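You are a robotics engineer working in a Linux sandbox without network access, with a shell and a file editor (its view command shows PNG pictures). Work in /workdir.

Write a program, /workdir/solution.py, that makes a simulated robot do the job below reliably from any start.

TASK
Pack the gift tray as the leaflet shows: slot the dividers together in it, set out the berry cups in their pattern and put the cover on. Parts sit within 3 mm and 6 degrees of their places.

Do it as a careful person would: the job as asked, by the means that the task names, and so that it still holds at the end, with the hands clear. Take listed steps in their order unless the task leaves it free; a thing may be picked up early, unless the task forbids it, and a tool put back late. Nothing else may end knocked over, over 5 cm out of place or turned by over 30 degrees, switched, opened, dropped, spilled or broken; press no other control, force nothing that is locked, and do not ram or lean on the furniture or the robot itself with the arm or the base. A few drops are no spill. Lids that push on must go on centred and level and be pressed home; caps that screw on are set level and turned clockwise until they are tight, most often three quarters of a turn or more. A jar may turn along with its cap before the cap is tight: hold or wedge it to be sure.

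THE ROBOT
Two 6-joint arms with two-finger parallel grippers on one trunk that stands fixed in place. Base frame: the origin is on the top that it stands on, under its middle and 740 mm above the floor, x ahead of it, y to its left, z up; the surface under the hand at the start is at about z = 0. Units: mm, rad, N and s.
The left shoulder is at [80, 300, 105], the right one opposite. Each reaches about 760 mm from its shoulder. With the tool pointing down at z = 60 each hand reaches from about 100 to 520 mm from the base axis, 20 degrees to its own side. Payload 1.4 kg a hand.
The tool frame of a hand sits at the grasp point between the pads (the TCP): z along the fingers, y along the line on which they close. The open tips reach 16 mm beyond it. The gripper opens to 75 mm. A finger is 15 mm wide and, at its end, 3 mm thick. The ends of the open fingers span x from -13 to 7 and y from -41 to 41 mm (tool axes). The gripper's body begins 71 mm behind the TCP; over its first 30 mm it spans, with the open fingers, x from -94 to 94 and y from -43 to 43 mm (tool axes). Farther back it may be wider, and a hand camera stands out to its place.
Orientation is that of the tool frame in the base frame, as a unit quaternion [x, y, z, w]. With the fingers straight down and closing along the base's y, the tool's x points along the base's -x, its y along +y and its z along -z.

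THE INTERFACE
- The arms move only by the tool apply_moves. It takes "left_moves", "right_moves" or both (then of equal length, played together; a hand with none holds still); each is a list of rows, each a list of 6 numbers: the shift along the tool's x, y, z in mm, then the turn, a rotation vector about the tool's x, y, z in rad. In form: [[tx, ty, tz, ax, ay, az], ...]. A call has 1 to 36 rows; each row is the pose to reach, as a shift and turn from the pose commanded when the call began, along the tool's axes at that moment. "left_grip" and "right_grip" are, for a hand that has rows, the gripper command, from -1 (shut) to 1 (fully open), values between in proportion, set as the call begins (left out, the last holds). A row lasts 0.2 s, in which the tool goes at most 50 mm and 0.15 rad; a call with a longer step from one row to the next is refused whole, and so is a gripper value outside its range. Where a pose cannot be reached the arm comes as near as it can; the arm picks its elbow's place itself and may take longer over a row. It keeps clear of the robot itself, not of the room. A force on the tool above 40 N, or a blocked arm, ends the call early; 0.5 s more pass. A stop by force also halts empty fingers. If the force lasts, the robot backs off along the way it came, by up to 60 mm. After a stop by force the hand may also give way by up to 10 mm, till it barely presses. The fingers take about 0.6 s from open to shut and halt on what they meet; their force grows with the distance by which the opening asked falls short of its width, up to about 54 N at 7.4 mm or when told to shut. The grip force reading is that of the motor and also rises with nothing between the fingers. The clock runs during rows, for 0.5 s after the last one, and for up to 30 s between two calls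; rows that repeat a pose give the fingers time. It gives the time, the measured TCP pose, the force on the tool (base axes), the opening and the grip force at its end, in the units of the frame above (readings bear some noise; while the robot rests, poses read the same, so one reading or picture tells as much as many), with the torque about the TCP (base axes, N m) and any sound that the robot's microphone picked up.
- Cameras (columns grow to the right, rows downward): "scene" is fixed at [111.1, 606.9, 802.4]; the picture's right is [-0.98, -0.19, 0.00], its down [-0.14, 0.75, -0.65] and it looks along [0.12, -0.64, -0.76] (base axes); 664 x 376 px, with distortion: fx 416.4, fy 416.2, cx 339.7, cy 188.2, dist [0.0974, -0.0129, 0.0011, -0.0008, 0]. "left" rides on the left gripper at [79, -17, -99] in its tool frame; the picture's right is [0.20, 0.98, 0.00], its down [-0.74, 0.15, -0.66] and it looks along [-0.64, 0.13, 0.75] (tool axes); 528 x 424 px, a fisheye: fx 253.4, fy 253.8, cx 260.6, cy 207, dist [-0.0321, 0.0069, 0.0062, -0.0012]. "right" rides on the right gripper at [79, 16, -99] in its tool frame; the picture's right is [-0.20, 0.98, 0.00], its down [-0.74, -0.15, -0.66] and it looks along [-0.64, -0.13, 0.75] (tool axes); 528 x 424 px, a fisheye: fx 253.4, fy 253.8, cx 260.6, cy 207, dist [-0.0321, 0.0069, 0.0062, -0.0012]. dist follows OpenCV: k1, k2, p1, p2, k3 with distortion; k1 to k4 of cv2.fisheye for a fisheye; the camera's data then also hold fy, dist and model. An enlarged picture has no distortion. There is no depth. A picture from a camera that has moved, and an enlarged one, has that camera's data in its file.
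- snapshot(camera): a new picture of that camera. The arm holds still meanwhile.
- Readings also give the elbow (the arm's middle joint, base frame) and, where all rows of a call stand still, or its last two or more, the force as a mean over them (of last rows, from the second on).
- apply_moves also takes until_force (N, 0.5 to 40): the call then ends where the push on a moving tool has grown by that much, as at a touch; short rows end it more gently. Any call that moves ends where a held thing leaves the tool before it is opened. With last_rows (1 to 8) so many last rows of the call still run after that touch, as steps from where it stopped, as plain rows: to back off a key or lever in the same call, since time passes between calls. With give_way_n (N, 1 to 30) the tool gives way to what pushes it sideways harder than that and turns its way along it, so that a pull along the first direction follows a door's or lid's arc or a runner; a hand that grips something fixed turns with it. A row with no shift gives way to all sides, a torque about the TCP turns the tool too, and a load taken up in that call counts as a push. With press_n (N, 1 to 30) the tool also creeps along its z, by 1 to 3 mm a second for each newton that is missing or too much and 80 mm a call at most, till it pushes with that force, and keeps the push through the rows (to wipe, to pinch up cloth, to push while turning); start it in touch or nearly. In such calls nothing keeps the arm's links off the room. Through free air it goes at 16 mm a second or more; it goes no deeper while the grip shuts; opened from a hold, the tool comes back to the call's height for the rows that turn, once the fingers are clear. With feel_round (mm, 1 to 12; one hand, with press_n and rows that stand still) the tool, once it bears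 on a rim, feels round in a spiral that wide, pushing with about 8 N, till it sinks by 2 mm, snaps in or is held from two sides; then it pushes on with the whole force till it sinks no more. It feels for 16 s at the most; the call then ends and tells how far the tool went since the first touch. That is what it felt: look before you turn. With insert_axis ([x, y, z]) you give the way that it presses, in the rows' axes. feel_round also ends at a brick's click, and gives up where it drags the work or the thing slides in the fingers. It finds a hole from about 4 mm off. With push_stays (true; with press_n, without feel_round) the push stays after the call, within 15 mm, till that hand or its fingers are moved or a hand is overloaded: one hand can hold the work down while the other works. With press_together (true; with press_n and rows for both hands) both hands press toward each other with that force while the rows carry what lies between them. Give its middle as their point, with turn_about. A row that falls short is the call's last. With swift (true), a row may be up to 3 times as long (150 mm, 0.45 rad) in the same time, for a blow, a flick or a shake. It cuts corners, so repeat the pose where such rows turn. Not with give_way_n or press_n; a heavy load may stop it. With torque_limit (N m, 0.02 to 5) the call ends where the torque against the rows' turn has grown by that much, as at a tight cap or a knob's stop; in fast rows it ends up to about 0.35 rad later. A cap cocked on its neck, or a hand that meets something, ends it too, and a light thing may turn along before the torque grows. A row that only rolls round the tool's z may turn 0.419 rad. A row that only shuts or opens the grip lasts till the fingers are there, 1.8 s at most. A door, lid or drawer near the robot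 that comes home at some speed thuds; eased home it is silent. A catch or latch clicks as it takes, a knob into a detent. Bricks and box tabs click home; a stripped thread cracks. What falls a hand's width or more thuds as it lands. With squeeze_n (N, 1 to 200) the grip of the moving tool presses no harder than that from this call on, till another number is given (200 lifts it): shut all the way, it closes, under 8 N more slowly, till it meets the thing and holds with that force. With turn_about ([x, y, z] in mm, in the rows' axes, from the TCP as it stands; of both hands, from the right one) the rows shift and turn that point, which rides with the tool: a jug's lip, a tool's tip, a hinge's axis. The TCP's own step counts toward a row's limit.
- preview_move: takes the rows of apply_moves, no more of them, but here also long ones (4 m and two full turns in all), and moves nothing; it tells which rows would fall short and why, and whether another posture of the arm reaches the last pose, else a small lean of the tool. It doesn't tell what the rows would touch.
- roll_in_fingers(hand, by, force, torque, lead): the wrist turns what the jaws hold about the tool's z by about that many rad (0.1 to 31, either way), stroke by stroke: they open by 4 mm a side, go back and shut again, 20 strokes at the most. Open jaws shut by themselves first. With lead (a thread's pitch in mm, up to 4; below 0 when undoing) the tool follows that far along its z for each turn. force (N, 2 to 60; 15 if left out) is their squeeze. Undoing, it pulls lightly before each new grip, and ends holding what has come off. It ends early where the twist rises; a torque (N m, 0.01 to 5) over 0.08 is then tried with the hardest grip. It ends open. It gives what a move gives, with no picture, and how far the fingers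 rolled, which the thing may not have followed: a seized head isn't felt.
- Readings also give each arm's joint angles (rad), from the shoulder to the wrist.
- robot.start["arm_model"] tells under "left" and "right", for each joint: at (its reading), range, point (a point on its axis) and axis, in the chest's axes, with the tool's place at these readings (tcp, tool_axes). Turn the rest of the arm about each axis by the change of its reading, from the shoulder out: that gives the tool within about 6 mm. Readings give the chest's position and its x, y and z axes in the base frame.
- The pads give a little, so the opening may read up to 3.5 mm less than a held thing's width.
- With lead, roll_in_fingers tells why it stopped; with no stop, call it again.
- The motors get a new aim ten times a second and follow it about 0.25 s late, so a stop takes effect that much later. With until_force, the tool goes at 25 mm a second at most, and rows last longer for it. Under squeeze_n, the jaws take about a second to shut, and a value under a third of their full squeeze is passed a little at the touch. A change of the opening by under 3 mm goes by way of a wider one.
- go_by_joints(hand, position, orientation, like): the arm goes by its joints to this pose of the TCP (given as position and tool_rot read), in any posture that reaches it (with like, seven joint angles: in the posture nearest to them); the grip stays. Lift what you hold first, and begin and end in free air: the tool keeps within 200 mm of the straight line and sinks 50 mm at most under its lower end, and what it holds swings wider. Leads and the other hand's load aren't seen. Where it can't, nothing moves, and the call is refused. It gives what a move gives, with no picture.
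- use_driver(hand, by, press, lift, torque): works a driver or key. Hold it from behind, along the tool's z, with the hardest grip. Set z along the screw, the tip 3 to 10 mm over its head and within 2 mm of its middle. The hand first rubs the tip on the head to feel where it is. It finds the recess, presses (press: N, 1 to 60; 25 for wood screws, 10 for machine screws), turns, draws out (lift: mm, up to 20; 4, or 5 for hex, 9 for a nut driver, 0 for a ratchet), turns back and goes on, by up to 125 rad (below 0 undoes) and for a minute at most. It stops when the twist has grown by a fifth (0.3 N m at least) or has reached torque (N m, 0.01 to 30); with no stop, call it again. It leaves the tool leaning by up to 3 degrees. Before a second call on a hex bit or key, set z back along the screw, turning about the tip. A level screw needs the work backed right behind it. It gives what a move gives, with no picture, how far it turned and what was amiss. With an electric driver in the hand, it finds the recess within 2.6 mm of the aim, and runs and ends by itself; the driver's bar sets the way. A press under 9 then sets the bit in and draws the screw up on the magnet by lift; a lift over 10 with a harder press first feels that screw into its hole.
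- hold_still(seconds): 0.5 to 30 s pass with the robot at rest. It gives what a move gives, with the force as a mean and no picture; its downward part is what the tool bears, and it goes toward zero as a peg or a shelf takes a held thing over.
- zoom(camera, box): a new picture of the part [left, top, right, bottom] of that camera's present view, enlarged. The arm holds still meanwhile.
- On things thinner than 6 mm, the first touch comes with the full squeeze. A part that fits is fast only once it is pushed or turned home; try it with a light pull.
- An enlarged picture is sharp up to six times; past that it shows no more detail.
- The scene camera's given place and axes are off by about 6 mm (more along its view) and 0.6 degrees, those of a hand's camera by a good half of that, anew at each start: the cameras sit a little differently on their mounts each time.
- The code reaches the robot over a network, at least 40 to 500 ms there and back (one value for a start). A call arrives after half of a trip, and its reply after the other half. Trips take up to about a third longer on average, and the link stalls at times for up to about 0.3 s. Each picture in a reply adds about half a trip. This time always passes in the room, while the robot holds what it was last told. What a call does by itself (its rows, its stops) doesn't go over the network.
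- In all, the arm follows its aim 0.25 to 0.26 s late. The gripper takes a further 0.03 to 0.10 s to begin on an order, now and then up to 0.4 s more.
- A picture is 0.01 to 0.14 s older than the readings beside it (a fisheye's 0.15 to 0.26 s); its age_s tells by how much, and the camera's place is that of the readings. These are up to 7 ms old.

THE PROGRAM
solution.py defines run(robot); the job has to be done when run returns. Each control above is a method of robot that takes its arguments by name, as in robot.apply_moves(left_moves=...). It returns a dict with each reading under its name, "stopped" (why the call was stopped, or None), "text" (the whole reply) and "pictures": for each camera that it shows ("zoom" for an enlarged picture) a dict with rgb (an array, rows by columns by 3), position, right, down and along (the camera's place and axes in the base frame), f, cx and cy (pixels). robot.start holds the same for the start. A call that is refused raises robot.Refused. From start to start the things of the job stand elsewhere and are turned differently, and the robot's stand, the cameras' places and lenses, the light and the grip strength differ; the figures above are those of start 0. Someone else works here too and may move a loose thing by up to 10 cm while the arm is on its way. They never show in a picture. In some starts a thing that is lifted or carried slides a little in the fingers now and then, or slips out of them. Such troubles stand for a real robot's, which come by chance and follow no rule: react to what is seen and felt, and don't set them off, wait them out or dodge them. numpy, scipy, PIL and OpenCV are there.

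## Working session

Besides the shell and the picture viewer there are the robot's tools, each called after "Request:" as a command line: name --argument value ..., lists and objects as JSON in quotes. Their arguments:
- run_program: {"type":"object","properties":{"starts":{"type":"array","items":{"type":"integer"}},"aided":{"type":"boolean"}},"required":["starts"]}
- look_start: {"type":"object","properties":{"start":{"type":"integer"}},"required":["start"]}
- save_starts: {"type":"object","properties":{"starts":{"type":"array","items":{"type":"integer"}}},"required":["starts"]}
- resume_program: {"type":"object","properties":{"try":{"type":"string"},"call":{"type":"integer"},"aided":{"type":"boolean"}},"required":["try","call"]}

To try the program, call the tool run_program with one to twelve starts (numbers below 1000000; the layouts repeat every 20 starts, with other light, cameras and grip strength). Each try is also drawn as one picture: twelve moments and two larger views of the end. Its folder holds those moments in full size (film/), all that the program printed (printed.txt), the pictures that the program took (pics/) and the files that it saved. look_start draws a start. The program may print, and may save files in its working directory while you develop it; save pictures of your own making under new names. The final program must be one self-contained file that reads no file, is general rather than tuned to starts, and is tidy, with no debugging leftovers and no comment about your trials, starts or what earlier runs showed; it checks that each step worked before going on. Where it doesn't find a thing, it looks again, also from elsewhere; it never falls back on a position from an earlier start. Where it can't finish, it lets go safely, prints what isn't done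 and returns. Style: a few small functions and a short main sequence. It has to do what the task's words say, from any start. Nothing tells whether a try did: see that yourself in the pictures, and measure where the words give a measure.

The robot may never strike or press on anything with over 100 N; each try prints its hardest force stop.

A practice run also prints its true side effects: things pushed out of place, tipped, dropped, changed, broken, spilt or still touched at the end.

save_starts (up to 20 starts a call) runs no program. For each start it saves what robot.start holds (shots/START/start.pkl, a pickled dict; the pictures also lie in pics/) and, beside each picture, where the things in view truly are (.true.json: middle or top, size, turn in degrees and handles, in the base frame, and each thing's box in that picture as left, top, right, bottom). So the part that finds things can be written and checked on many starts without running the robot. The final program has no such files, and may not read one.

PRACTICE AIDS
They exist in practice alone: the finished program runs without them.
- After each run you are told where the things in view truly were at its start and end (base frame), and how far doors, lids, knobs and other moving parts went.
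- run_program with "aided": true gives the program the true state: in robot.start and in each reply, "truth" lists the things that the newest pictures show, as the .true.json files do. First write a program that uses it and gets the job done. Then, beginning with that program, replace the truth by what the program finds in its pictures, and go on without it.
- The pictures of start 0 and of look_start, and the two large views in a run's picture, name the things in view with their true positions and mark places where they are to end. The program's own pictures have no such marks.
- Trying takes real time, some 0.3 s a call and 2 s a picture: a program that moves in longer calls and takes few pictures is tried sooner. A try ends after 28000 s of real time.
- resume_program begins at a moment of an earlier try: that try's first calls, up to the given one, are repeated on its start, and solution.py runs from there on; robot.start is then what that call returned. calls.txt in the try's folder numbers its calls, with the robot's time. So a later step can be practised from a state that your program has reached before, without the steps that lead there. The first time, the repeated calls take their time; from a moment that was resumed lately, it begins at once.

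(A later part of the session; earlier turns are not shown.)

Request:
run_program --starts '[21,22,24,26,27,31]' --aided true

```text
start 21: the program ran to its end; ended at 419 s after 237 calls; force stops 0; side effects: none; picture: runs/020_start21/film.png
truly, at the start (base frame, mm): divider strip middle [215.0, 435.0, 26.0], turned -90.0 degrees; divider strip middle [260.0, 435.0, 26.0], turned -90.0 degrees; divider strip middle [430.0, 180.0, 26.0], turned -90.0 degrees; divider strip middle [475.0, 180.0, 26.0], turned -90.0 degrees; berry cup middle [138.0, 105.0, 25.0], turned 8.0 degrees; berry cup middle [327.0, -154.0, 37.0], turned 92.0 degrees; berry cup middle [220.0, -94.0, 37.0], turned 14.0 degrees; berry cup middle [458.0, -182.0, 37.0], turned 21.0 degrees; berry cup middle [135.0, 41.0, 25.0], turned -34.0 degrees; berry cup middle [387.0, -228.0, 25.0], turned -170.0 degrees; berry cup middle [462.0, -113.0, 37.0], turned -136.0 degrees; berry cup middle [149.0, -154.0, 25.0], turned -96.0 degrees; berry cup middle [349.0, -64.0, 37.0], turned -64.0 degrees; gift cover middle [400.0, 435.0, 56.0], turned -90.0 degrees; gift tray parts board middle [340.0, 180.0, 12.0], turned -90.0 degrees; gift tray middle [290.0, 180.0, 29.0], turned -90.0 degrees
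truly, at the end (base frame, mm): divider strip middle [284.0, 330.0, 20.0], turned -30.0 degrees; divider strip middle [321.0, 184.0, 35.0], turned 21.0 degrees; divider strip middle [430.0, 180.0, 26.0], turned -90.0 degrees; divider strip middle [475.0, 180.0, 26.0], turned -90.0 degrees; berry cup middle [138.0, 105.0, 25.0], turned 8.0 degrees; berry cup middle [327.0, -154.0, 37.0], turned 92.0 degrees; berry cup middle [220.0, -94.0, 37.0], turned 14.0 degrees; berry cup middle [458.0, -182.0, 37.0], turned 21.0 degrees; berry cup middle [135.0, 41.0, 25.0], turned -34.0 degrees; berry cup middle [387.0, -228.0, 25.0], turned -170.0 degrees; berry cup middle [462.0, -113.0, 37.0], turned -136.0 degrees; berry cup middle [149.0, -154.0, 25.0], turned -96.0 degrees; berry cup middle [349.0, -64.0, 37.0], turned -64.0 degrees; gift cover middle [401.0, 436.0, 56.0], turned -90.0 degrees; gift tray middle [290.0, 180.0, 29.0], turned -90.0 degrees; gift tray parts board middle [340.0, 180.0, 12.0], turned -90.0 degrees
Not done: gold dividers, white dividers (the gold divider is not in its place).

start 22: the program ran to its end; ended at 480 s after 265 calls; force stops 0; side effects: none; picture: runs/020_start22/film.png
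truly, at the start (base frame, mm): divider strip middle [215.0, 335.0, 26.0], turned -90.0 degrees; divider strip middle [260.0, 335.0, 26.0], turned -90.0 degrees; divider strip middle [430.0, 80.0, 26.0], turned -90.0 degrees; divider strip middle [475.0, 80.0, 26.0], turned -90.0 degrees; berry cup middle [308.0, -169.0, 37.0], turned -108.0 degrees; berry cup middle [422.0, -228.0, 37.0], turned 22.0 degrees; berry cup middle [130.0, 9.0, 25.0], turned -17.0 degrees; berry cup middle [258.0, -249.0, 37.0], turned -17.0 degrees; berry cup middle [129.0, 220.0, 19.0], turned -97.0 degrees; berry cup middle [416.0, -312.0, 25.0], turned 126.0 degrees; berry cup middle [134.0, -117.0, 25.0], turned -71.0 degrees; berry cup middle [460.0, -67.0, 37.0], turned -77.0 degrees; berry cup middle [215.0, -135.0, 37.0], turned -23.0 degrees; gift cover middle [400.0, 432.0, 56.0], turned 96.0 degrees; gift tray parts board middle [340.0, 80.0, 12.0], turned -90.0 degrees; gift tray middle [290.0, 80.0, 29.0], turned -90.0 degrees
truly, at the end (base frame, mm): divider strip middle [287.0, -38.0, 16.0], turned -171.0 degrees; divider strip middle [331.0, 111.0, 34.0], turned 108.0 degrees; divider strip middle [430.0, 80.0, 26.0], turned -90.0 degrees; divider strip middle [475.0, 80.0, 26.0], turned -90.0 degrees; berry cup middle [308.0, -169.0, 37.0], turned -108.0 degrees; berry cup middle [422.0, -228.0, 37.0], turned 22.0 degrees; berry cup middle [130.0, 9.0, 25.0], turned -17.0 degrees; berry cup middle [258.0, -249.0, 37.0], turned -17.0 degrees; berry cup middle [129.0, 220.0, 19.0], turned -97.0 degrees; berry cup middle [416.0, -312.0, 25.0], turned 126.0 degrees; berry cup middle [134.0, -117.0, 25.0], turned -71.0 degrees; berry cup middle [460.0, -67.0, 37.0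], turned -77.0 degrees; berry cup middle [215.0, -135.0, 37.0], turned -23.0 degrees; gift cover middle [400.0, 432.0, 56.0], turned 96.0 degrees; truffle middle [200.0, 783.0, 8.0], turned 36.0 degrees; gift tray middle [290.0, 85.0, 29.0], turned -90.0 degrees
Not done: gold dividers, white dividers (the gold divider is not in its place).

start 24: the program ran to its end; ended at 598 s after 271 calls; force stops 0; side effects: none; picture: runs/020_start24/film.png
truly, at the start (base frame, mm): divider strip middle [215.0, 435.0, 26.0], turned -90.0 degrees; divider strip middle [260.0, 435.0, 26.0], turned -90.0 degrees; divider strip middle [430.0, 180.0, 26.0], turned -90.0 degrees; divider strip middle [475.0, 180.0, 26.0], turned -90.0 degrees; berry cup middle [463.0, -35.0, 37.0], turned -119.0 degrees; berry cup middle [145.0, 32.0, 25.0], turned -150.0 degrees; berry cup middle [286.0, -112.0, 37.0], turned -73.0 degrees; berry cup middle [142.0, -54.0, 25.0], turned -32.0 degrees; berry cup middle [217.0, -234.0, 21.0], turned 166.0 degrees; berry cup middle [314.0, -252.0, 19.0], turned -5.0 degrees; berry cup middle [382.0, -213.0, 25.0], turned -25.0 degrees; berry cup middle [214.0, -79.0, 37.0], turned 150.0 degrees; gift cover middle [400.0, 435.0, 56.0], turned -90.0 degrees; gift tray parts board middle [340.0, 180.0, 12.0], turned -90.0 degrees; gift tray middle [290.0, 180.0, 29.0], turned -90.0 degrees; gift tray leaflet middle [623.0, 175.0, 133.0], turned -90.0 degrees
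truly, at the end (base frame, mm): divider strip middle [268.0, -11.0, 13.0], turned -146.0 degrees; divider strip middle [292.0, 233.0, 35.0], turned 150.0 degrees; divider strip middle [430.0, 180.0, 26.0], turned -90.0 degrees; divider strip middle [475.0, 180.0, 26.0], turned -90.0 degrees; berry cup middle [463.0, -35.0, 37.0], turned -119.0 degrees; berry cup middle [145.0, 32.0, 25.0], turned -150.0 degrees; berry cup middle [286.0, -112.0, 37.0], turned -72.0 degrees; berry cup middle [142.0, -54.0, 25.0], turned -32.0 degrees; berry cup middle [217.0, -234.0, 21.0], turned 166.0 degrees; berry cup middle [314.0, -252.0, 19.0], turned -5.0 degrees; berry cup middle [382.0, -213.0, 25.0], turned -25.0 degrees; berry cup middle [217.0, -86.0, 37.0], turned 150.0 degrees; gift cover middle [400.0, 435.0, 56.0], turned -90.0 degrees; gift tray middle [290.0, 180.0, 29.0], turned -90.0 degrees; gift tray parts board middle [340.0, 180.0, 12.0], turned -90.0 degrees
Not done: gold dividers, white dividers (the gold divider is not in its place).

start 26: the program ran to its end; ended at 641 s after 375 calls; force stops 0; side effects: none; picture: runs/020_start26/film.png
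truly, at the start (base frame, mm): divider strip middle [215.0, 335.0, 26.0], turned -90.0 degrees; divider strip middle [260.0, 335.0, 26.0], turned -90.0 degrees; divider strip middle [430.0, 80.0, 26.0], turned -90.0 degrees; divider strip middle [475.0, 80.0, 26.0], turned -90.0 degrees; berry cup middle [456.0, -81.0, 37.0], turned -71.0 degrees; berry cup middle [295.0, -152.0, 37.0], turned -127.0 degrees; berry cup middle [182.0, -147.0, 37.0], turned 111.0 degrees; berry cup middle [256.0, -329.0, 25.0], turned 36.0 degrees; berry cup middle [121.0, 165.0, 25.0], turned 50.0 degrees; berry cup middle [155.0, -82.0, 25.0], turned 18.0 degrees; berry cup middle [401.0, -206.0, 37.0], turned -151.0 degrees; berry cup middle [194.0, -239.0, 37.0], turned -138.0 degrees; berry cup middle [492.0, -189.0, 37.0], turned 75.0 degrees; gift cover middle [387.0, 390.0, 56.0], turned -105.0 degrees; gift tray parts board middle [340.0, 80.0, 12.0], turned -90.0 degrees; gift tray middle [290.0, 80.0, 29.0], turned -90.0 degrees
truly, at the end (base frame, mm): divider strip middle [319.0, 80.0, 31.0], turned 90.0 degrees; divider strip middle [262.0, 80.0, 31.0], turned -90.0 degrees; divider strip middle [291.0, 109.0, 31.0], turned 0.0 degrees; divider strip middle [291.0, 52.0, 31.0], turned 0.0 degrees; berry cup middle [456.0, -81.0, 37.0], turned -71.0 degrees; berry cup middle [295.0, -152.0, 37.0], turned -127.0 degrees; berry cup middle [182.0, -147.0, 37.0], turned 111.0 degrees; berry cup middle [256.0, -329.0, 25.0], turned 36.0 degrees; berry cup middle [121.0, 165.0, 25.0], turned 50.0 degrees; berry cup middle [155.0, -82.0, 25.0], turned 18.0 degrees; berry cup middle [401.0, -206.0, 37.0], turned -151.0 degrees; berry cup middle [194.0, -239.0, 37.0],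 turned -138.0 degrees; berry cup middle [492.0, -189.0, 37.0], turned 75.0 degrees; gift cover middle [387.0, 390.0, 56.0], turned -105.0 degrees; truffle middle [200.0, 783.0, 8.0], turned 36.0 degrees; truffle middle [300.0, 788.0, 8.0], turned 126.0 degrees

start 27: the program ran to its end; ended at 491 s after 223 calls; force stops 0; side effects: gt pink berry is still touched; picture: runs/020_start27/film.png
truly, at the start (base frame, mm): divider strip middle [215.0, 435.0, 26.0], turned -90.0 degrees; divider strip middle [260.0, 435.0, 26.0], turned -90.0 degrees; divider strip middle [430.0, 180.0, 26.0], turned -90.0 degrees; divider strip middle [475.0, 180.0, 26.0], turned -90.0 degrees; berry cup middle [132.0, -30.0, 25.0], turned 77.0 degrees; berry cup middle [415.0, -224.0, 25.0], turned 102.0 degrees; berry cup middle [363.0, -53.0, 37.0], turned 165.0 degrees; berry cup middle [452.0, -133.0, 37.0], turned -150.0 degrees; berry cup middle [144.0, 213.0, 25.0], turned -85.0 degrees; berry cup middle [269.0, -119.0, 37.0], turned 57.0 degrees; berry cup middle [289.0, -30.0, 37.0], turned 101.0 degrees; berry cup middle [203.0, -136.0, 37.0], turned 8.0 degrees; berry cup middle [307.0, -228.0, 25.0], turned 124.0 degrees; gift cover middle [456.0, 516.0, 53.0], turned 80.0 degrees; gift tray parts board middle [340.0, 180.0, 12.0], turned -90.0 degrees; gift tray middle [290.0, 180.0, 29.0], turned -90.0 degrees
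truly, at the end (base frame, mm): divider strip middle [266.0, -10.0, 23.0], turned 14.0 degrees; divider strip middle [318.0, 180.0, 31.0], turned 90.0 degrees; divider strip middle [430.0, 180.0, 26.0], turned -90.0 degrees; divider strip middle [475.0, 180.0, 26.0], turned -90.0 degrees; berry cup middle [132.0, -30.0, 25.0], turned 77.0 degrees; berry cup middle [415.0, -224.0, 25.0], turned 102.0 degrees; berry cup middle [252.0, -300.0, 150.0], turned -136.0 degrees; berry cup middle [452.0, -133.0, 37.0], turned -150.0 degrees; berry cup middle [144.0, 213.0, 25.0], turned -85.0 degrees; berry cup middle [269.0, -119.0, 37.0], turned 57.0 degrees; berry cup middle [294.0, -34.0, 37.0], turned 93.0 degrees; berry cup middle [203.0, -136.0, 37.0], turned 8.0 degrees; berry cup middle [307.0, -228.0, 25.0], turned 124.0 degrees; gift cover middle [456.0, 516.0, 53.0], turned 79.0 degrees; gift tray middle [290.0, 180.0, 29.0], turned -90.0 degrees; gift tray parts board middle [340.0, 180.0, 12.0], turned -90.0 degrees
Not done: gold dividers, white dividers (the pink cup was not found).

start 31: the program ran to its end; ended at 429 s after 221 calls; force stops 0; side effects: none; picture: runs/020_start31/film.png
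truly, at the start (base frame, mm): divider strip middle [215.0, 435.0, 26.0], turned -90.0 degrees; divider strip middle [260.0, 435.0, 26.0], turned -90.0 degrees; divider strip middle [430.0, 180.0, 26.0], turned -90.0 degrees; divider strip middle [475.0, 180.0, 26.0], turned -90.0 degrees; berry cup middle [113.0, 18.0, 19.0], turned 94.0 degrees; berry cup middle [469.0, 4.0, 37.0], turned 40.0 degrees; berry cup middle [237.0, 43.0, 37.0], turned 73.0 degrees; berry cup middle [316.0, -109.0, 37.0], turned -84.0 degrees; berry cup middle [131.0, -142.0, 25.0], turned -83.0 degrees; berry cup middle [472.0, -95.0, 37.0], turned 137.0 degrees; berry cup middle [412.0, -181.0, 37.0], turned -55.0 degrees; berry cup middle [326.0, -2.0, 37.0], turned -95.0 degrees; berry cup middle [326.0, -229.0, 25.0], turned -113.0 degrees; gift cover middle [380.0, 469.0, 56.0], turned -85.0 degrees; gift tray parts board middle [340.0, 180.0, 12.0], turned -90.0 degrees; gift tray middle [290.0, 180.0, 29.0], turned -90.0 degrees
truly, at the end (base frame, mm): divider strip middle [319.0, 181.0, 31.0], turned 90.0 degrees; divider strip middle [262.0, 182.0, 31.0], turned -90.0 degrees; divider strip middle [324.0, 186.0, 46.0], turned -27.0 degrees; divider strip middle [292.0, 226.0, 48.0], turned 178.0 degrees; berry cup middle [113.0, 18.0, 19.0], turned 94.0 degrees; berry cup middle [469.0, 4.0, 37.0], turned 40.0 degrees; berry cup middle [237.0, 43.0, 37.0], turned 73.0 degrees; berry cup middle [316.0, -109.0, 37.0], turned -84.0 degrees; berry cup middle [131.0, -142.0, 25.0], turned -83.0 degrees; berry cup middle [472.0, -95.0, 37.0], turned 136.0 degrees; berry cup middle [412.0, -181.0, 37.0], turned -56.0 degrees; berry cup middle [328.0, -6.0, 37.0], turned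 -94.0 degrees; berry cup middle [326.0, -229.0, 25.0], turned -113.0 degrees; gift cover middle [380.0, 469.0, 56.0], turned -85.0 degrees; gift tray middle [290.0, 181.0, 29.0], turned -90.0 degrees; gift tray parts board middle [340.0, 180.0, 12.0], turned -90.0 degrees
Not done: white dividers (the white divider is not in its place).
```

```bash
cd /workdir; ls; wc -l src/*.py; ls dev
```

```text
dev
m.png
main.py
mont.py
pics
runs
shots
solution.py
src
start0
tab.py
  110 src/a_geometry.py
  247 src/b_picture.py
  178 src/c_arm.py
  307 src/d_parts.py
  116 src/e_bench.py
  459 src/f_steps.py
 1417 total
__pycache__
bot.py
cal_007_start12_left.pkl
cal_007_start12_right.pkl
cal_007_start20_left.pkl
cal_007_start20_right.pkl
calls.py
col.py
e1.py
ed.py
edge.py
foot.py
geo.py
lg.sh
mk.py
src_013
t1.py
t10.py
t11.py
t12.py
t13.py
t14.py
t15.py
t16.py
t17.py
t18.py
t19.py
t2.py
t20.py
t21.py
t22.py
t23.py
t24.py
t25.py
t26.py
t27.py
t28.py
t29.py
t3.py
t30.py
t31.py
t32.py
t33.py
t34.py
t4.py
t5.py
t6.py
t7.py
t8.py
t9.py
tr.py
view.py
vw.py
x1.py
x2.py
```

```bash
cd /workdir; cat src/a_geometry.py src/b_picture.py
```

```text
"""Packs the berry gift tray: gold dividers, white dividers, berry cups, cover.

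Everything is reckoned in the board's frame: origin on the table under the tray's usual place,
x away from the robot, y to its left, z up; mm and rad. The joint readings are some degrees
off, so each picture of a hand camera is matched to the tray and its board, which corrects
a model of the arm. Parts are measured in the same pictures, before, in and after the grip.
"""
import copy
import itertools

import cv2
import numpy as np
from numpy.linalg import inv, norm
from scipy.linalg import block_diag
from scipy.spatial.transform import Rotation

# The kit.
BOARD_Z, FLOOR_Z, RIM_Z = 12.0, 17.0, 45.0
BOARD = ((-115, -370, 0), (215, 370, BOARD_Z))
MAT = ((-112, -367.5, 0), (212.5, 367.5, BOARD_Z))
TRAY = [((-97, -97, BOARD_Z), (97, 97, FLOOR_Z)),
        ((-87, -87, FLOOR_Z), (-85, 87, RIM_Z)), ((85, -87, FLOOR_Z), (87, 87, RIM_Z)),
        ((-87, -87, FLOOR_Z), (87, -85, RIM_Z)), ((-87, 85, FLOOR_Z), (87, 87, RIM_Z))]
HOLDERS = [(-75, 255), (-30, 255), (140, 0), (185, 0)]
HOLDER_BLOCKS = [((x - 9.3, y + end - 8, BOARD_Z), (x + 9.3, y + end + 8, BOARD_Z + 12)) for x, y in HOLDERS for end in (-62, 62)]
PITCH = 57.0


class Failed(Exception):
    """A step that did not work."""


# ---------------------------------------------------------------- geometry

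def pose(shift=(0, 0, 0), turn=(0, 0, 0)):
    """4 x 4 transforms from shifts and rotation vectors."""
    shift, turn = np.broadcast_arrays(np.array(shift, float), np.array(turn, float))
    out = np.zeros(shift.shape[:-1] + (4, 4))
    out[..., :3, :3] = Rotation.from_rotvec(turn.reshape(-1, 3).copy()).as_matrix().reshape(out.shape[:-2] + (3, 3))
    out[..., :3, 3], out[..., 3, 3] = shift, 1
    return out


def pose6(x):
    return pose(x[..., :3], x[..., 3:])


def vector6(transform):
    """The inverse of pose6."""
    turn = Rotation.from_matrix(transform[..., :3, :3].reshape(-1, 3, 3)).as_rotvec()
    return np.concatenate([transform[..., :3, 3], turn.reshape(transform.shape[:-2] + (3,))], -1)


def about(axis, degrees):
    return pose(turn=np.radians(degrees) * np.eye(3)["xyz".index(axis)])


def turns(axis, degrees):
    return np.array([about(axis, angle) for angle in degrees])


def pairs(first, second):
    """Every transform of one list followed by every one of another."""
    return (np.array(first)[:, None] @ np.array(second)).reshape(-1, 4, 4)


def moved(transform, points):
    return np.asarray(points, float) @ transform[..., :3, :3].swapaxes(-1, -2) + transform[..., None, :3, 3]


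def unit(v):
    return v / (norm(v, axis=-1, keepdims=True) + 1e-12)


def raised(transform, height):
    return pose((0, 0, height)) @ transform


def backed(tool, distance):
    """A tool pose drawn back, as nearly upward as the plane of its pads allows."""
    across = tool[..., :3, 1]
    return pose(distance * unit((0, 0, 1) - across * across[..., 2:])) @ tool


def gap(goal, now):
    """Shift and turn from one pose to another, in the board's axes."""
    turn = vector6(goal @ inv(now))[..., 3:]
    return np.concatenate([goal[..., :3, 3] - now[..., :3, 3], turn], -1)


def lean(transform):
    """Degrees between the pose's z and the vertical."""
    return np.degrees(np.arccos(np.clip(transform[2, 2], -1, 1)))


def spread(shift, degrees):
    """Covariance of a pose from its standard deviations."""
    return np.diag(np.r_[np.broadcast_to(shift, 3), np.radians(np.broadcast_to(degrees, 3))] ** 2 + 1e-12)


def block(low, high, rounding=0.0, frame=np.eye(4)):
    """A rounded box: its pose, its half size and the radius that is added all round."""
    return frame @ pose(np.add(low, high) / 2), np.subtract(high, low) / 2, rounding


def corners(frame, half, rounding):
    return moved(frame, (half + rounding) * list(itertools.product((-1, 1), repeat=3)))


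DOWN = about("y", 180)


# ---------------------------------------------------------------- pictures

TEAL, PURPLE, WOOD, WHITE, PINK, DARK, LEAF, RED, RIBBON, BLACK, OTHER = (1 << k for k in range(11))
GOLD, ANY = WOOD | DARK, (1 << 11) - 1
NO_MATCHES = np.zeros((0, 3)), np.zeros((0, 2)), np.zeros(0), 8


def colour_labels(red, blue, light, milky):
    """One colour bit a pixel, from log(R/G), log(B/G) and the brightness. Through the milky cover, colours are faint."""
    neutral = (abs(red - 0.02) < 0.14) & (abs(blue + 0.04) < 0.15)
    around = cv2.morphologyEx(cv2.blur(light, (15, 15)), cv2.MORPH_CLOSE, np.ones((121, 121)))
    rules = [(BLACK, (light < 14) | (neutral & (light < 56))),
             (TEAL, (red < (-0.03 if milky else -0.13)) & (blue > -0.22)),
             (PURPLE, (blue > 0.22) & (red > 0.05) & (blue > red - 0.1) | milky & (blue > 0.01) & (red < 0.15)),
             (RIBBON, (red > 0.48) & (blue > 0.08)),
             (RED, red > 0.7),
             (LEAF, (red < 0.03) & (blue < -0.33)),
             (WHITE, neutral),
             (PINK, (red > 0.15) & (blue > -0.1)),
             (DARK, (red > 0.12) & (light < around * np.clip(0.58 + 2.5 * (red + blue), 0.25, 0.8))),
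             (WOOD, blue < -0.18)]
    return np.select([rule for _, rule in rules], [label for label, _ in rules], OTHER).astype(np.uint16)


class Picture:
    """A picture with its lens and colour labels. cast sums up the colour of the mat in that camera."""

    def __init__(self, data, cast, milky=False):
        self.focal = np.array([data["f"], data.get("fy", data["f"])])
        self.centre = np.array([data["cx"], data["cy"]])
        self.fisheye = data.get("model") == "fisheye"
        self.bend = np.r_[1, data.get("dist", [0, 0])[:4 if self.fisheye else 2]][::-1]
        self.camera = pose(data["position"], Rotation.from_matrix(np.c_[data["right"], data["down"], data["along"]]).as_rotvec())
        self.rgb = cv2.GaussianBlur(data["rgb"].astype(np.float32), (0, 0), 0.6)
        logs, light = np.log(self.rgb + 4), self.rgb.mean(2)
        red, blue = logs[..., 0] - logs[..., 1], logs[..., 2] - logs[..., 1]
        mat = (red < -0.11) & (abs(blue) < 0.2) & (light > 45)
        if mat.sum() > 500 and not milky:
            cast += mat.sum() * np.array([np.median(red[mat]) + 0.24, np.median(blue[mat]), 1])
        self.labels = colour_labels(red - cast[0] / cast[2], blue - cast[1] / cast[2], light, milky)
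        self.hidden = cv2.dilate((cv2.blur(light, (5, 5)) < 5).astype(np.uint8), np.ones((7, 7)))

    def pixels(self, points):
        """Where points, given in the camera's frame, appear."""
        across = np.hypot(points[..., 0], points[..., 1]) + 1e-9
        angle = np.arctan2(across, points[..., 2])
        radius = np.minimum(angle, 1.7) if self.fisheye else np.tan(np.minimum(angle, 1.0))
        return points[..., :2] * (radius * np.polyval(self.bend, radius ** 2) / across)[..., None] * self.focal + self.centre

    def rays(self, pixels):
        flat = (pixels - self.centre) / self.focal
        radius = bent = norm(flat, axis=-1, keepdims=True)
        for _ in range(6):
            radius = bent / np.polyval(self.bend, radius ** 2)
        angle = radius if self.fisheye else np.arctan(radius)
        return np.concatenate([unit(flat) * np.sin(angle), np.cos(angle)], -1)

    def labels_at(self, pixels):
        """The labels at these pixels; 0 outside the picture and behind the gripper."""
        last = np.array(self.labels.shape[::-1]) - 1
        u, v = np.moveaxis(np.clip(np.rint(pixels), 0, last).astype(int), -1, 0)
        return self.labels[v, u] * (((pixels >= 1) & (pixels < last)).all(-1) & (self.hidden[v, u] == 0))

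    def labels_on(self, points):
        return self.labels_at(self.pixels(moved(inv(self.camera), points)))

    def hide(self, points, margin):
        """Marks the pixels that a convex body with these corners, given in the camera's frame, covers."""
        hull = cv2.convexHull(np.rint(self.pixels(points)).astype(np.int32))
        cv2.fillConvexPoly(self.hidden, hull, 1)
        cv2.polylines(self.hidden, [hull], True, 1, margin)

    def without(self, blocks):
        """The same picture with these blocks hidden."""
        picture = copy.copy(self)
        picture.hidden = self.hidden.copy()
        for known in blocks:
            picture.hide(moved(inv(self.camera), corners(*known)), 7)
        return picture

    def edges(self, pixels, normals, inner, outer, reach, by_light):
        """How far along each normal the colour turns from inner to outer, or NaN."""
        steps = np.arange(-reach - 5, reach + 5.1, 0.5)
        lines = (pixels[:, None] + steps[:, None] * normals[:, None]).astype(np.float32)
        side = (normals[:, None, ::-1] * (1, -1)).astype(np.float32)
        rgb = sum(cv2.remap(self.rgb, lines + s * side, None, cv2.INTER_LINEAR, borderMode=cv2.BORDER_REPLICATE) for s in (-1, 1)) / 2
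        labels, at = self.labels_at(lines), np.arange(10, len(steps) - 10)
        slope = rgb[:, at + 1] - rgb[:, at - 1]
        light = slope @ (0.3, 0.59, 0.11)
        hue = np.hypot(slope[..., 0] - slope[..., 1], slope[..., 2] - slope[..., 1])
        alike = (inner == outer)[:, None]
        strength = np.where(alike, -light, np.hypot(hue, by_light * light))
        before, after = (np.bitwise_or.reduce([labels[:, at + s * k] for k in range(2, 9)]) for s in (-1, 1))
        fits = (before & inner[:, None] > 0) & (after & outer[:, None] > 0) & (labels[:, at - 3] > 0) & (labels[:, at + 3] > 0)
        fits &= alike | (labels[:, at + 7] & inner[:, None] == 0) & (labels[:, at - 4] & outer[:, None] & ~inner[:, None] & (TEAL | PURPLE) == 0)
        peak = (strength >= np.roll(strength, 1, 1)) & (strength >= np.roll(strength, -1, 1)) & (strength > 3)
        score = (fits & peak) * strength * np.exp(-0.5 * (steps[at] / reach) ** 2)
        best, row = score[:, 1:-1].argmax(1) + 1, np.arange(len(pixels))
        a, b, c = (strength[row, best + k] for k in (-1, 0, 1))
        offset = steps[at[best]] + 0.5 * np.clip((a - c) / (2 * (a - 2 * b + c) - 1e-9), -0.5, 0.5)
        return np.where(score[row, best] > 0, offset, np.nan)


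class Outlined:
    """A shape that is matched by the edges along its outline."""

    def matches(self, picture, seen, reach):
        """Its points, directions in the picture and where along these the points were found; and how many were sought."""
        points, normals, inner, outer = self.outline(picture, seen)
        if reach > 3:
            points, normals, inner, outer = (a[inner & outer != PURPLE] for a in (points, normals, inner, outer))
        if len(points) < 8:
            return NO_MATCHES
        pixels = picture.pixels(moved(seen, points))
        places = (pixels * normals).sum(1) + picture.edges(pixels, normals, inner, outer, reach, self.by_light)
        found = ~np.isnan(places)
        return points[found], normals[found], places[found], len(points)


class Boxes(Outlined):
    """A thing made of coloured boxes (low corner, high corner, colour), seen against a background colour."""

    def __init__(self, boxes, background, by_light=0.0, spacing=3.0):
        self.low, self.high, self.colour = (np.array(column) for column in zip(*boxes))
        self.background, self.by_light = background, by_light
        points, along = [], []
        for low, high, axis in ((*box[:2], axis) for box in boxes for axis in range(3)):
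            choices = [(low[k], high[k]) for k in range(3)]
            length = high[axis] - low[axis]
            if length > 8:
                choices[axis] = np.linspace(low[axis] + 3, high[axis] - 3, int(length / spacing))
                points += itertools.product(*choices)
                along += [np.eye(3)[axis]] * (len(points) - len(along))
        self.points, self.along = np.array(points, float), np.array(along)

    def first_hit(self, eye, rays):
        """Distance, colour and whether it is a top face, for each ray."""
        with np.errstate(divide="ignore", invalid="ignore"):
            ends = np.array([(corner - eye) / rays[:, None] for corner in (self.low, self.high)])
        enter, leave = ends.min(0), ends.max(0).min(2)
        distance = np.where((enter.max(2) <= leave) & (leave > 0), enter.max(2), np.inf)
        row, box = np.arange(len(rays)), distance.argmin(1)
        distance, top = distance[row, box], enter[row, box].argmax(1) == 2
        missed = np.isinf(distance) | (self.colour[box] == TEAL) & ~top
        return distance, np.where(missed, self.background, self.colour[box]), top

    def outline(self, picture, seen):
        """Edge points in view, their normals in the picture and the colours on both sides."""
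        eye = inv(seen)[:3, 3]
        keep = picture.labels_at(picture.pixels(moved(seen, self.points))) > 0
        keep[keep] = self.first_hit(eye, unit(self.points[keep] - eye))[0] > norm(self.points[keep] - eye, axis=1) - 0.3
        points = self.points[keep]
        pixels = picture.pixels(moved(seen, points))
        normals = unit(picture.pixels(moved(seen, points + 0.3 * self.along[keep])) - pixels)[:, ::-1] * (1, -1)
        (_, inner, top), (_, outer, outer_top) = (self.first_hit(eye, picture.rays(pixels + s * normals) @ seen[:3, :3]) for s in (-1.2, 1.2))
        flip = np.where(inner == outer, outer_top, inner == self.background)
        keep = (inner != outer) | (inner == PURPLE) & (top != outer_top)
        normals[flip] *= -1
        return points[keep], normals[keep], np.where(flip, outer, inner)[keep], np.where(flip, inner, outer)[keep]


def fit(views, mean, cov, reaches):
    """Finds the parameters, with this prior, at which shapes match pictures. A view is a picture, a shape and a
    function from parameters to its pose in the camera. Returns them, their covariance and each view's matched share."""
    x, nudges, prior = np.array(mean, float), np.sqrt(np.diag(cov)) * 1e-3, inv(cov)
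    for reach in reaches:
        matches = [shape.matches(picture, seen_at(x), reach) for picture, shape, seen_at in views]
        for scale in np.maximum(reach / np.array([2.5, 4, 6]), 0.55):
            trials = x + np.vstack([0 * x, np.diag(nudges)])
            by_view = [(picture.pixels(moved(seen_at(trials), points)) * normals).sum(-1) - places
                       for (picture, _, seen_at), (points, normals, places, _) in zip(views, matches)]
            misses = np.hstack(by_view)
            slopes, weights = ((misses[1:] - misses[0]) / nudges[:, None]).T, 0.25 / (scale ** 2 + misses[0] ** 2)
            information = prior + slopes.T @ (slopes * weights[:, None])
            x = x - np.linalg.solve(information, slopes.T @ (weights * misses[0]) + prior @ (x - mean))
    return x, inv(information), [(abs(misses[0]) < 1.2).sum() / match[3] for misses, match in zip(by_view, matches)]


def fit_pose(pictures, shapes, guess, frame, cov, reaches):
    """A thing's pose in the board's frame, from a guess whose covariance is given in another frame; and the matched shares."""
    def seen_in(picture):
        before, after = inv(picture.camera) @ frame, inv(frame) @ guess
        return lambda x: before @ pose6(x) @ after
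    x, _, shares = fit([(picture, shape, seen_in(picture)) for picture in pictures for shape in shapes], np.zeros(6), cov, reaches)
    return frame @ pose6(x) @ inv(frame) @ guess, shares


LANDMARKS = Boxes([(*MAT, TEAL)] + [(*box, GOLD) for box in HOLDER_BLOCKS], WOOD)


class Fingertips(Outlined):
    """The outline of both fingertips at an opening, in the tool's frame."""
    by_light = 1.0
    LINES = [((6.8, 1.8, 14), (6.6, 5.6, -6), 16), ((4, 0, 16.2), (-4, 0, 16.1), 5),
             ((-7.3, 0, 14), (-19.9, 0, 0), 10), ((5.2, 1, 16.9), (5.2, 2, 16.9), 4)]

    def __init__(self, width):
        points = np.vstack([np.linspace(a, b, n) for a, b, n in self.LINES])
        ahead = points + np.vstack([np.tile(np.subtract(b, a) * 0.01, (n, 1)) for a, b, n in self.LINES])
        self.points, self.ahead, self.inside = (np.vstack([(p + (0, width / 2, 0)) * (1, s, 1) for s in (-1, 1)])
                                                for p in (points, ahead, np.tile((2.0, 1, 2), (len(points), 1))))

    def outline(self, picture, seen):
        pixels, ahead, inside = (picture.pixels(moved(seen, p)) for p in (self.points, self.ahead, self.inside))
        normals = unit(ahead - pixels)[:, ::-1] * (1, -1)
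        normals *= np.sign(((inside - pixels) * normals).sum(1))[:, None]
        return self.points, normals, np.full(len(pixels), ANY), np.full(len(pixels), ANY)


def hide_gripper(picture, lens, width):
    """Marks the pixels that the fingers and the gripper's body cover."""
    tip = [(6.8, 2, 16), (5, 0, 16.5), (-5.5, 0, 16), (-5.5, 2, 16), (6.8, 7, -14), (-30, 0, -14), (6.8, 0, -14)]
    root = tip[4:] + [(10, 0, -66), (10, 27, -66), (-45, 0, -40), (-45, 12, -40)]
    parts = [(np.array(part) + (0, width / 2, 0)) * (1, s, 1) for part in (tip, root) for s in (-1, 1)]
    parts.append([(12, y, -66) for y in range(-70, 71, 10)] + [(0, -70, -150), (0, 70, -150)])
    for part in parts:
        picture.hide(moved(inv(lens), part), 3)


def plane(xs, ys, z):
    return np.stack(np.meshgrid(xs, ys, [z], indexing="ij"), -1)[:, :, 0].astype(float)


def best_match(grid, maps, pattern, size, yaws):
    """Slides and turns a pattern (weights for each map, by x and y) over maps of a grid. Returns its best score and pose."""
    steps = np.arange(-size, size + 1) * (grid[0, 1, 1] - grid[0, 0, 1])
    best = (0, None)
    for yaw in yaws:
        x, y, _ = np.moveaxis(plane(steps, steps, 0) @ about("z", yaw)[:3, :3], -1, 0)
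        score = sum(cv2.filter2D(seen.astype(np.float32), -1, weights, borderType=cv2.BORDER_CONSTANT) for seen, weights in zip(maps, pattern(x, y)))
        if score.max() > best[0]:
            best = (score.max(), pose(grid.reshape(-1, 3)[score.argmax()] * (1, 1, 0)) @ about("z", yaw))
    return best


def find_tray(pictures):
    """The tray's pose in the base frame, roughly: where a purple square lies on the teal mat."""
    def pattern(x, y):
        tray = np.maximum(abs(x), abs(y)) < 94
        mat = (x > MAT[0][0]) & (x < MAT[1][0]) & (abs(y) < MAT[1][1]) & ~tray
        return 3.0 * tray - mat, mat - 2.0 * tray, -1.0 * (mat | tray)
    grid = plane(range(-150, 750, 6), range(-900, 900, 6), 22)
    labels = np.array([p.labels_on(grid) for p in pictures])
    score, place = best_match(grid, [(labels == colour).any(0) for colour in (PURPLE, TEAL, WOOD)], pattern, 75, range(-30, 31, 3))
    return place if score > 1200 else None
```

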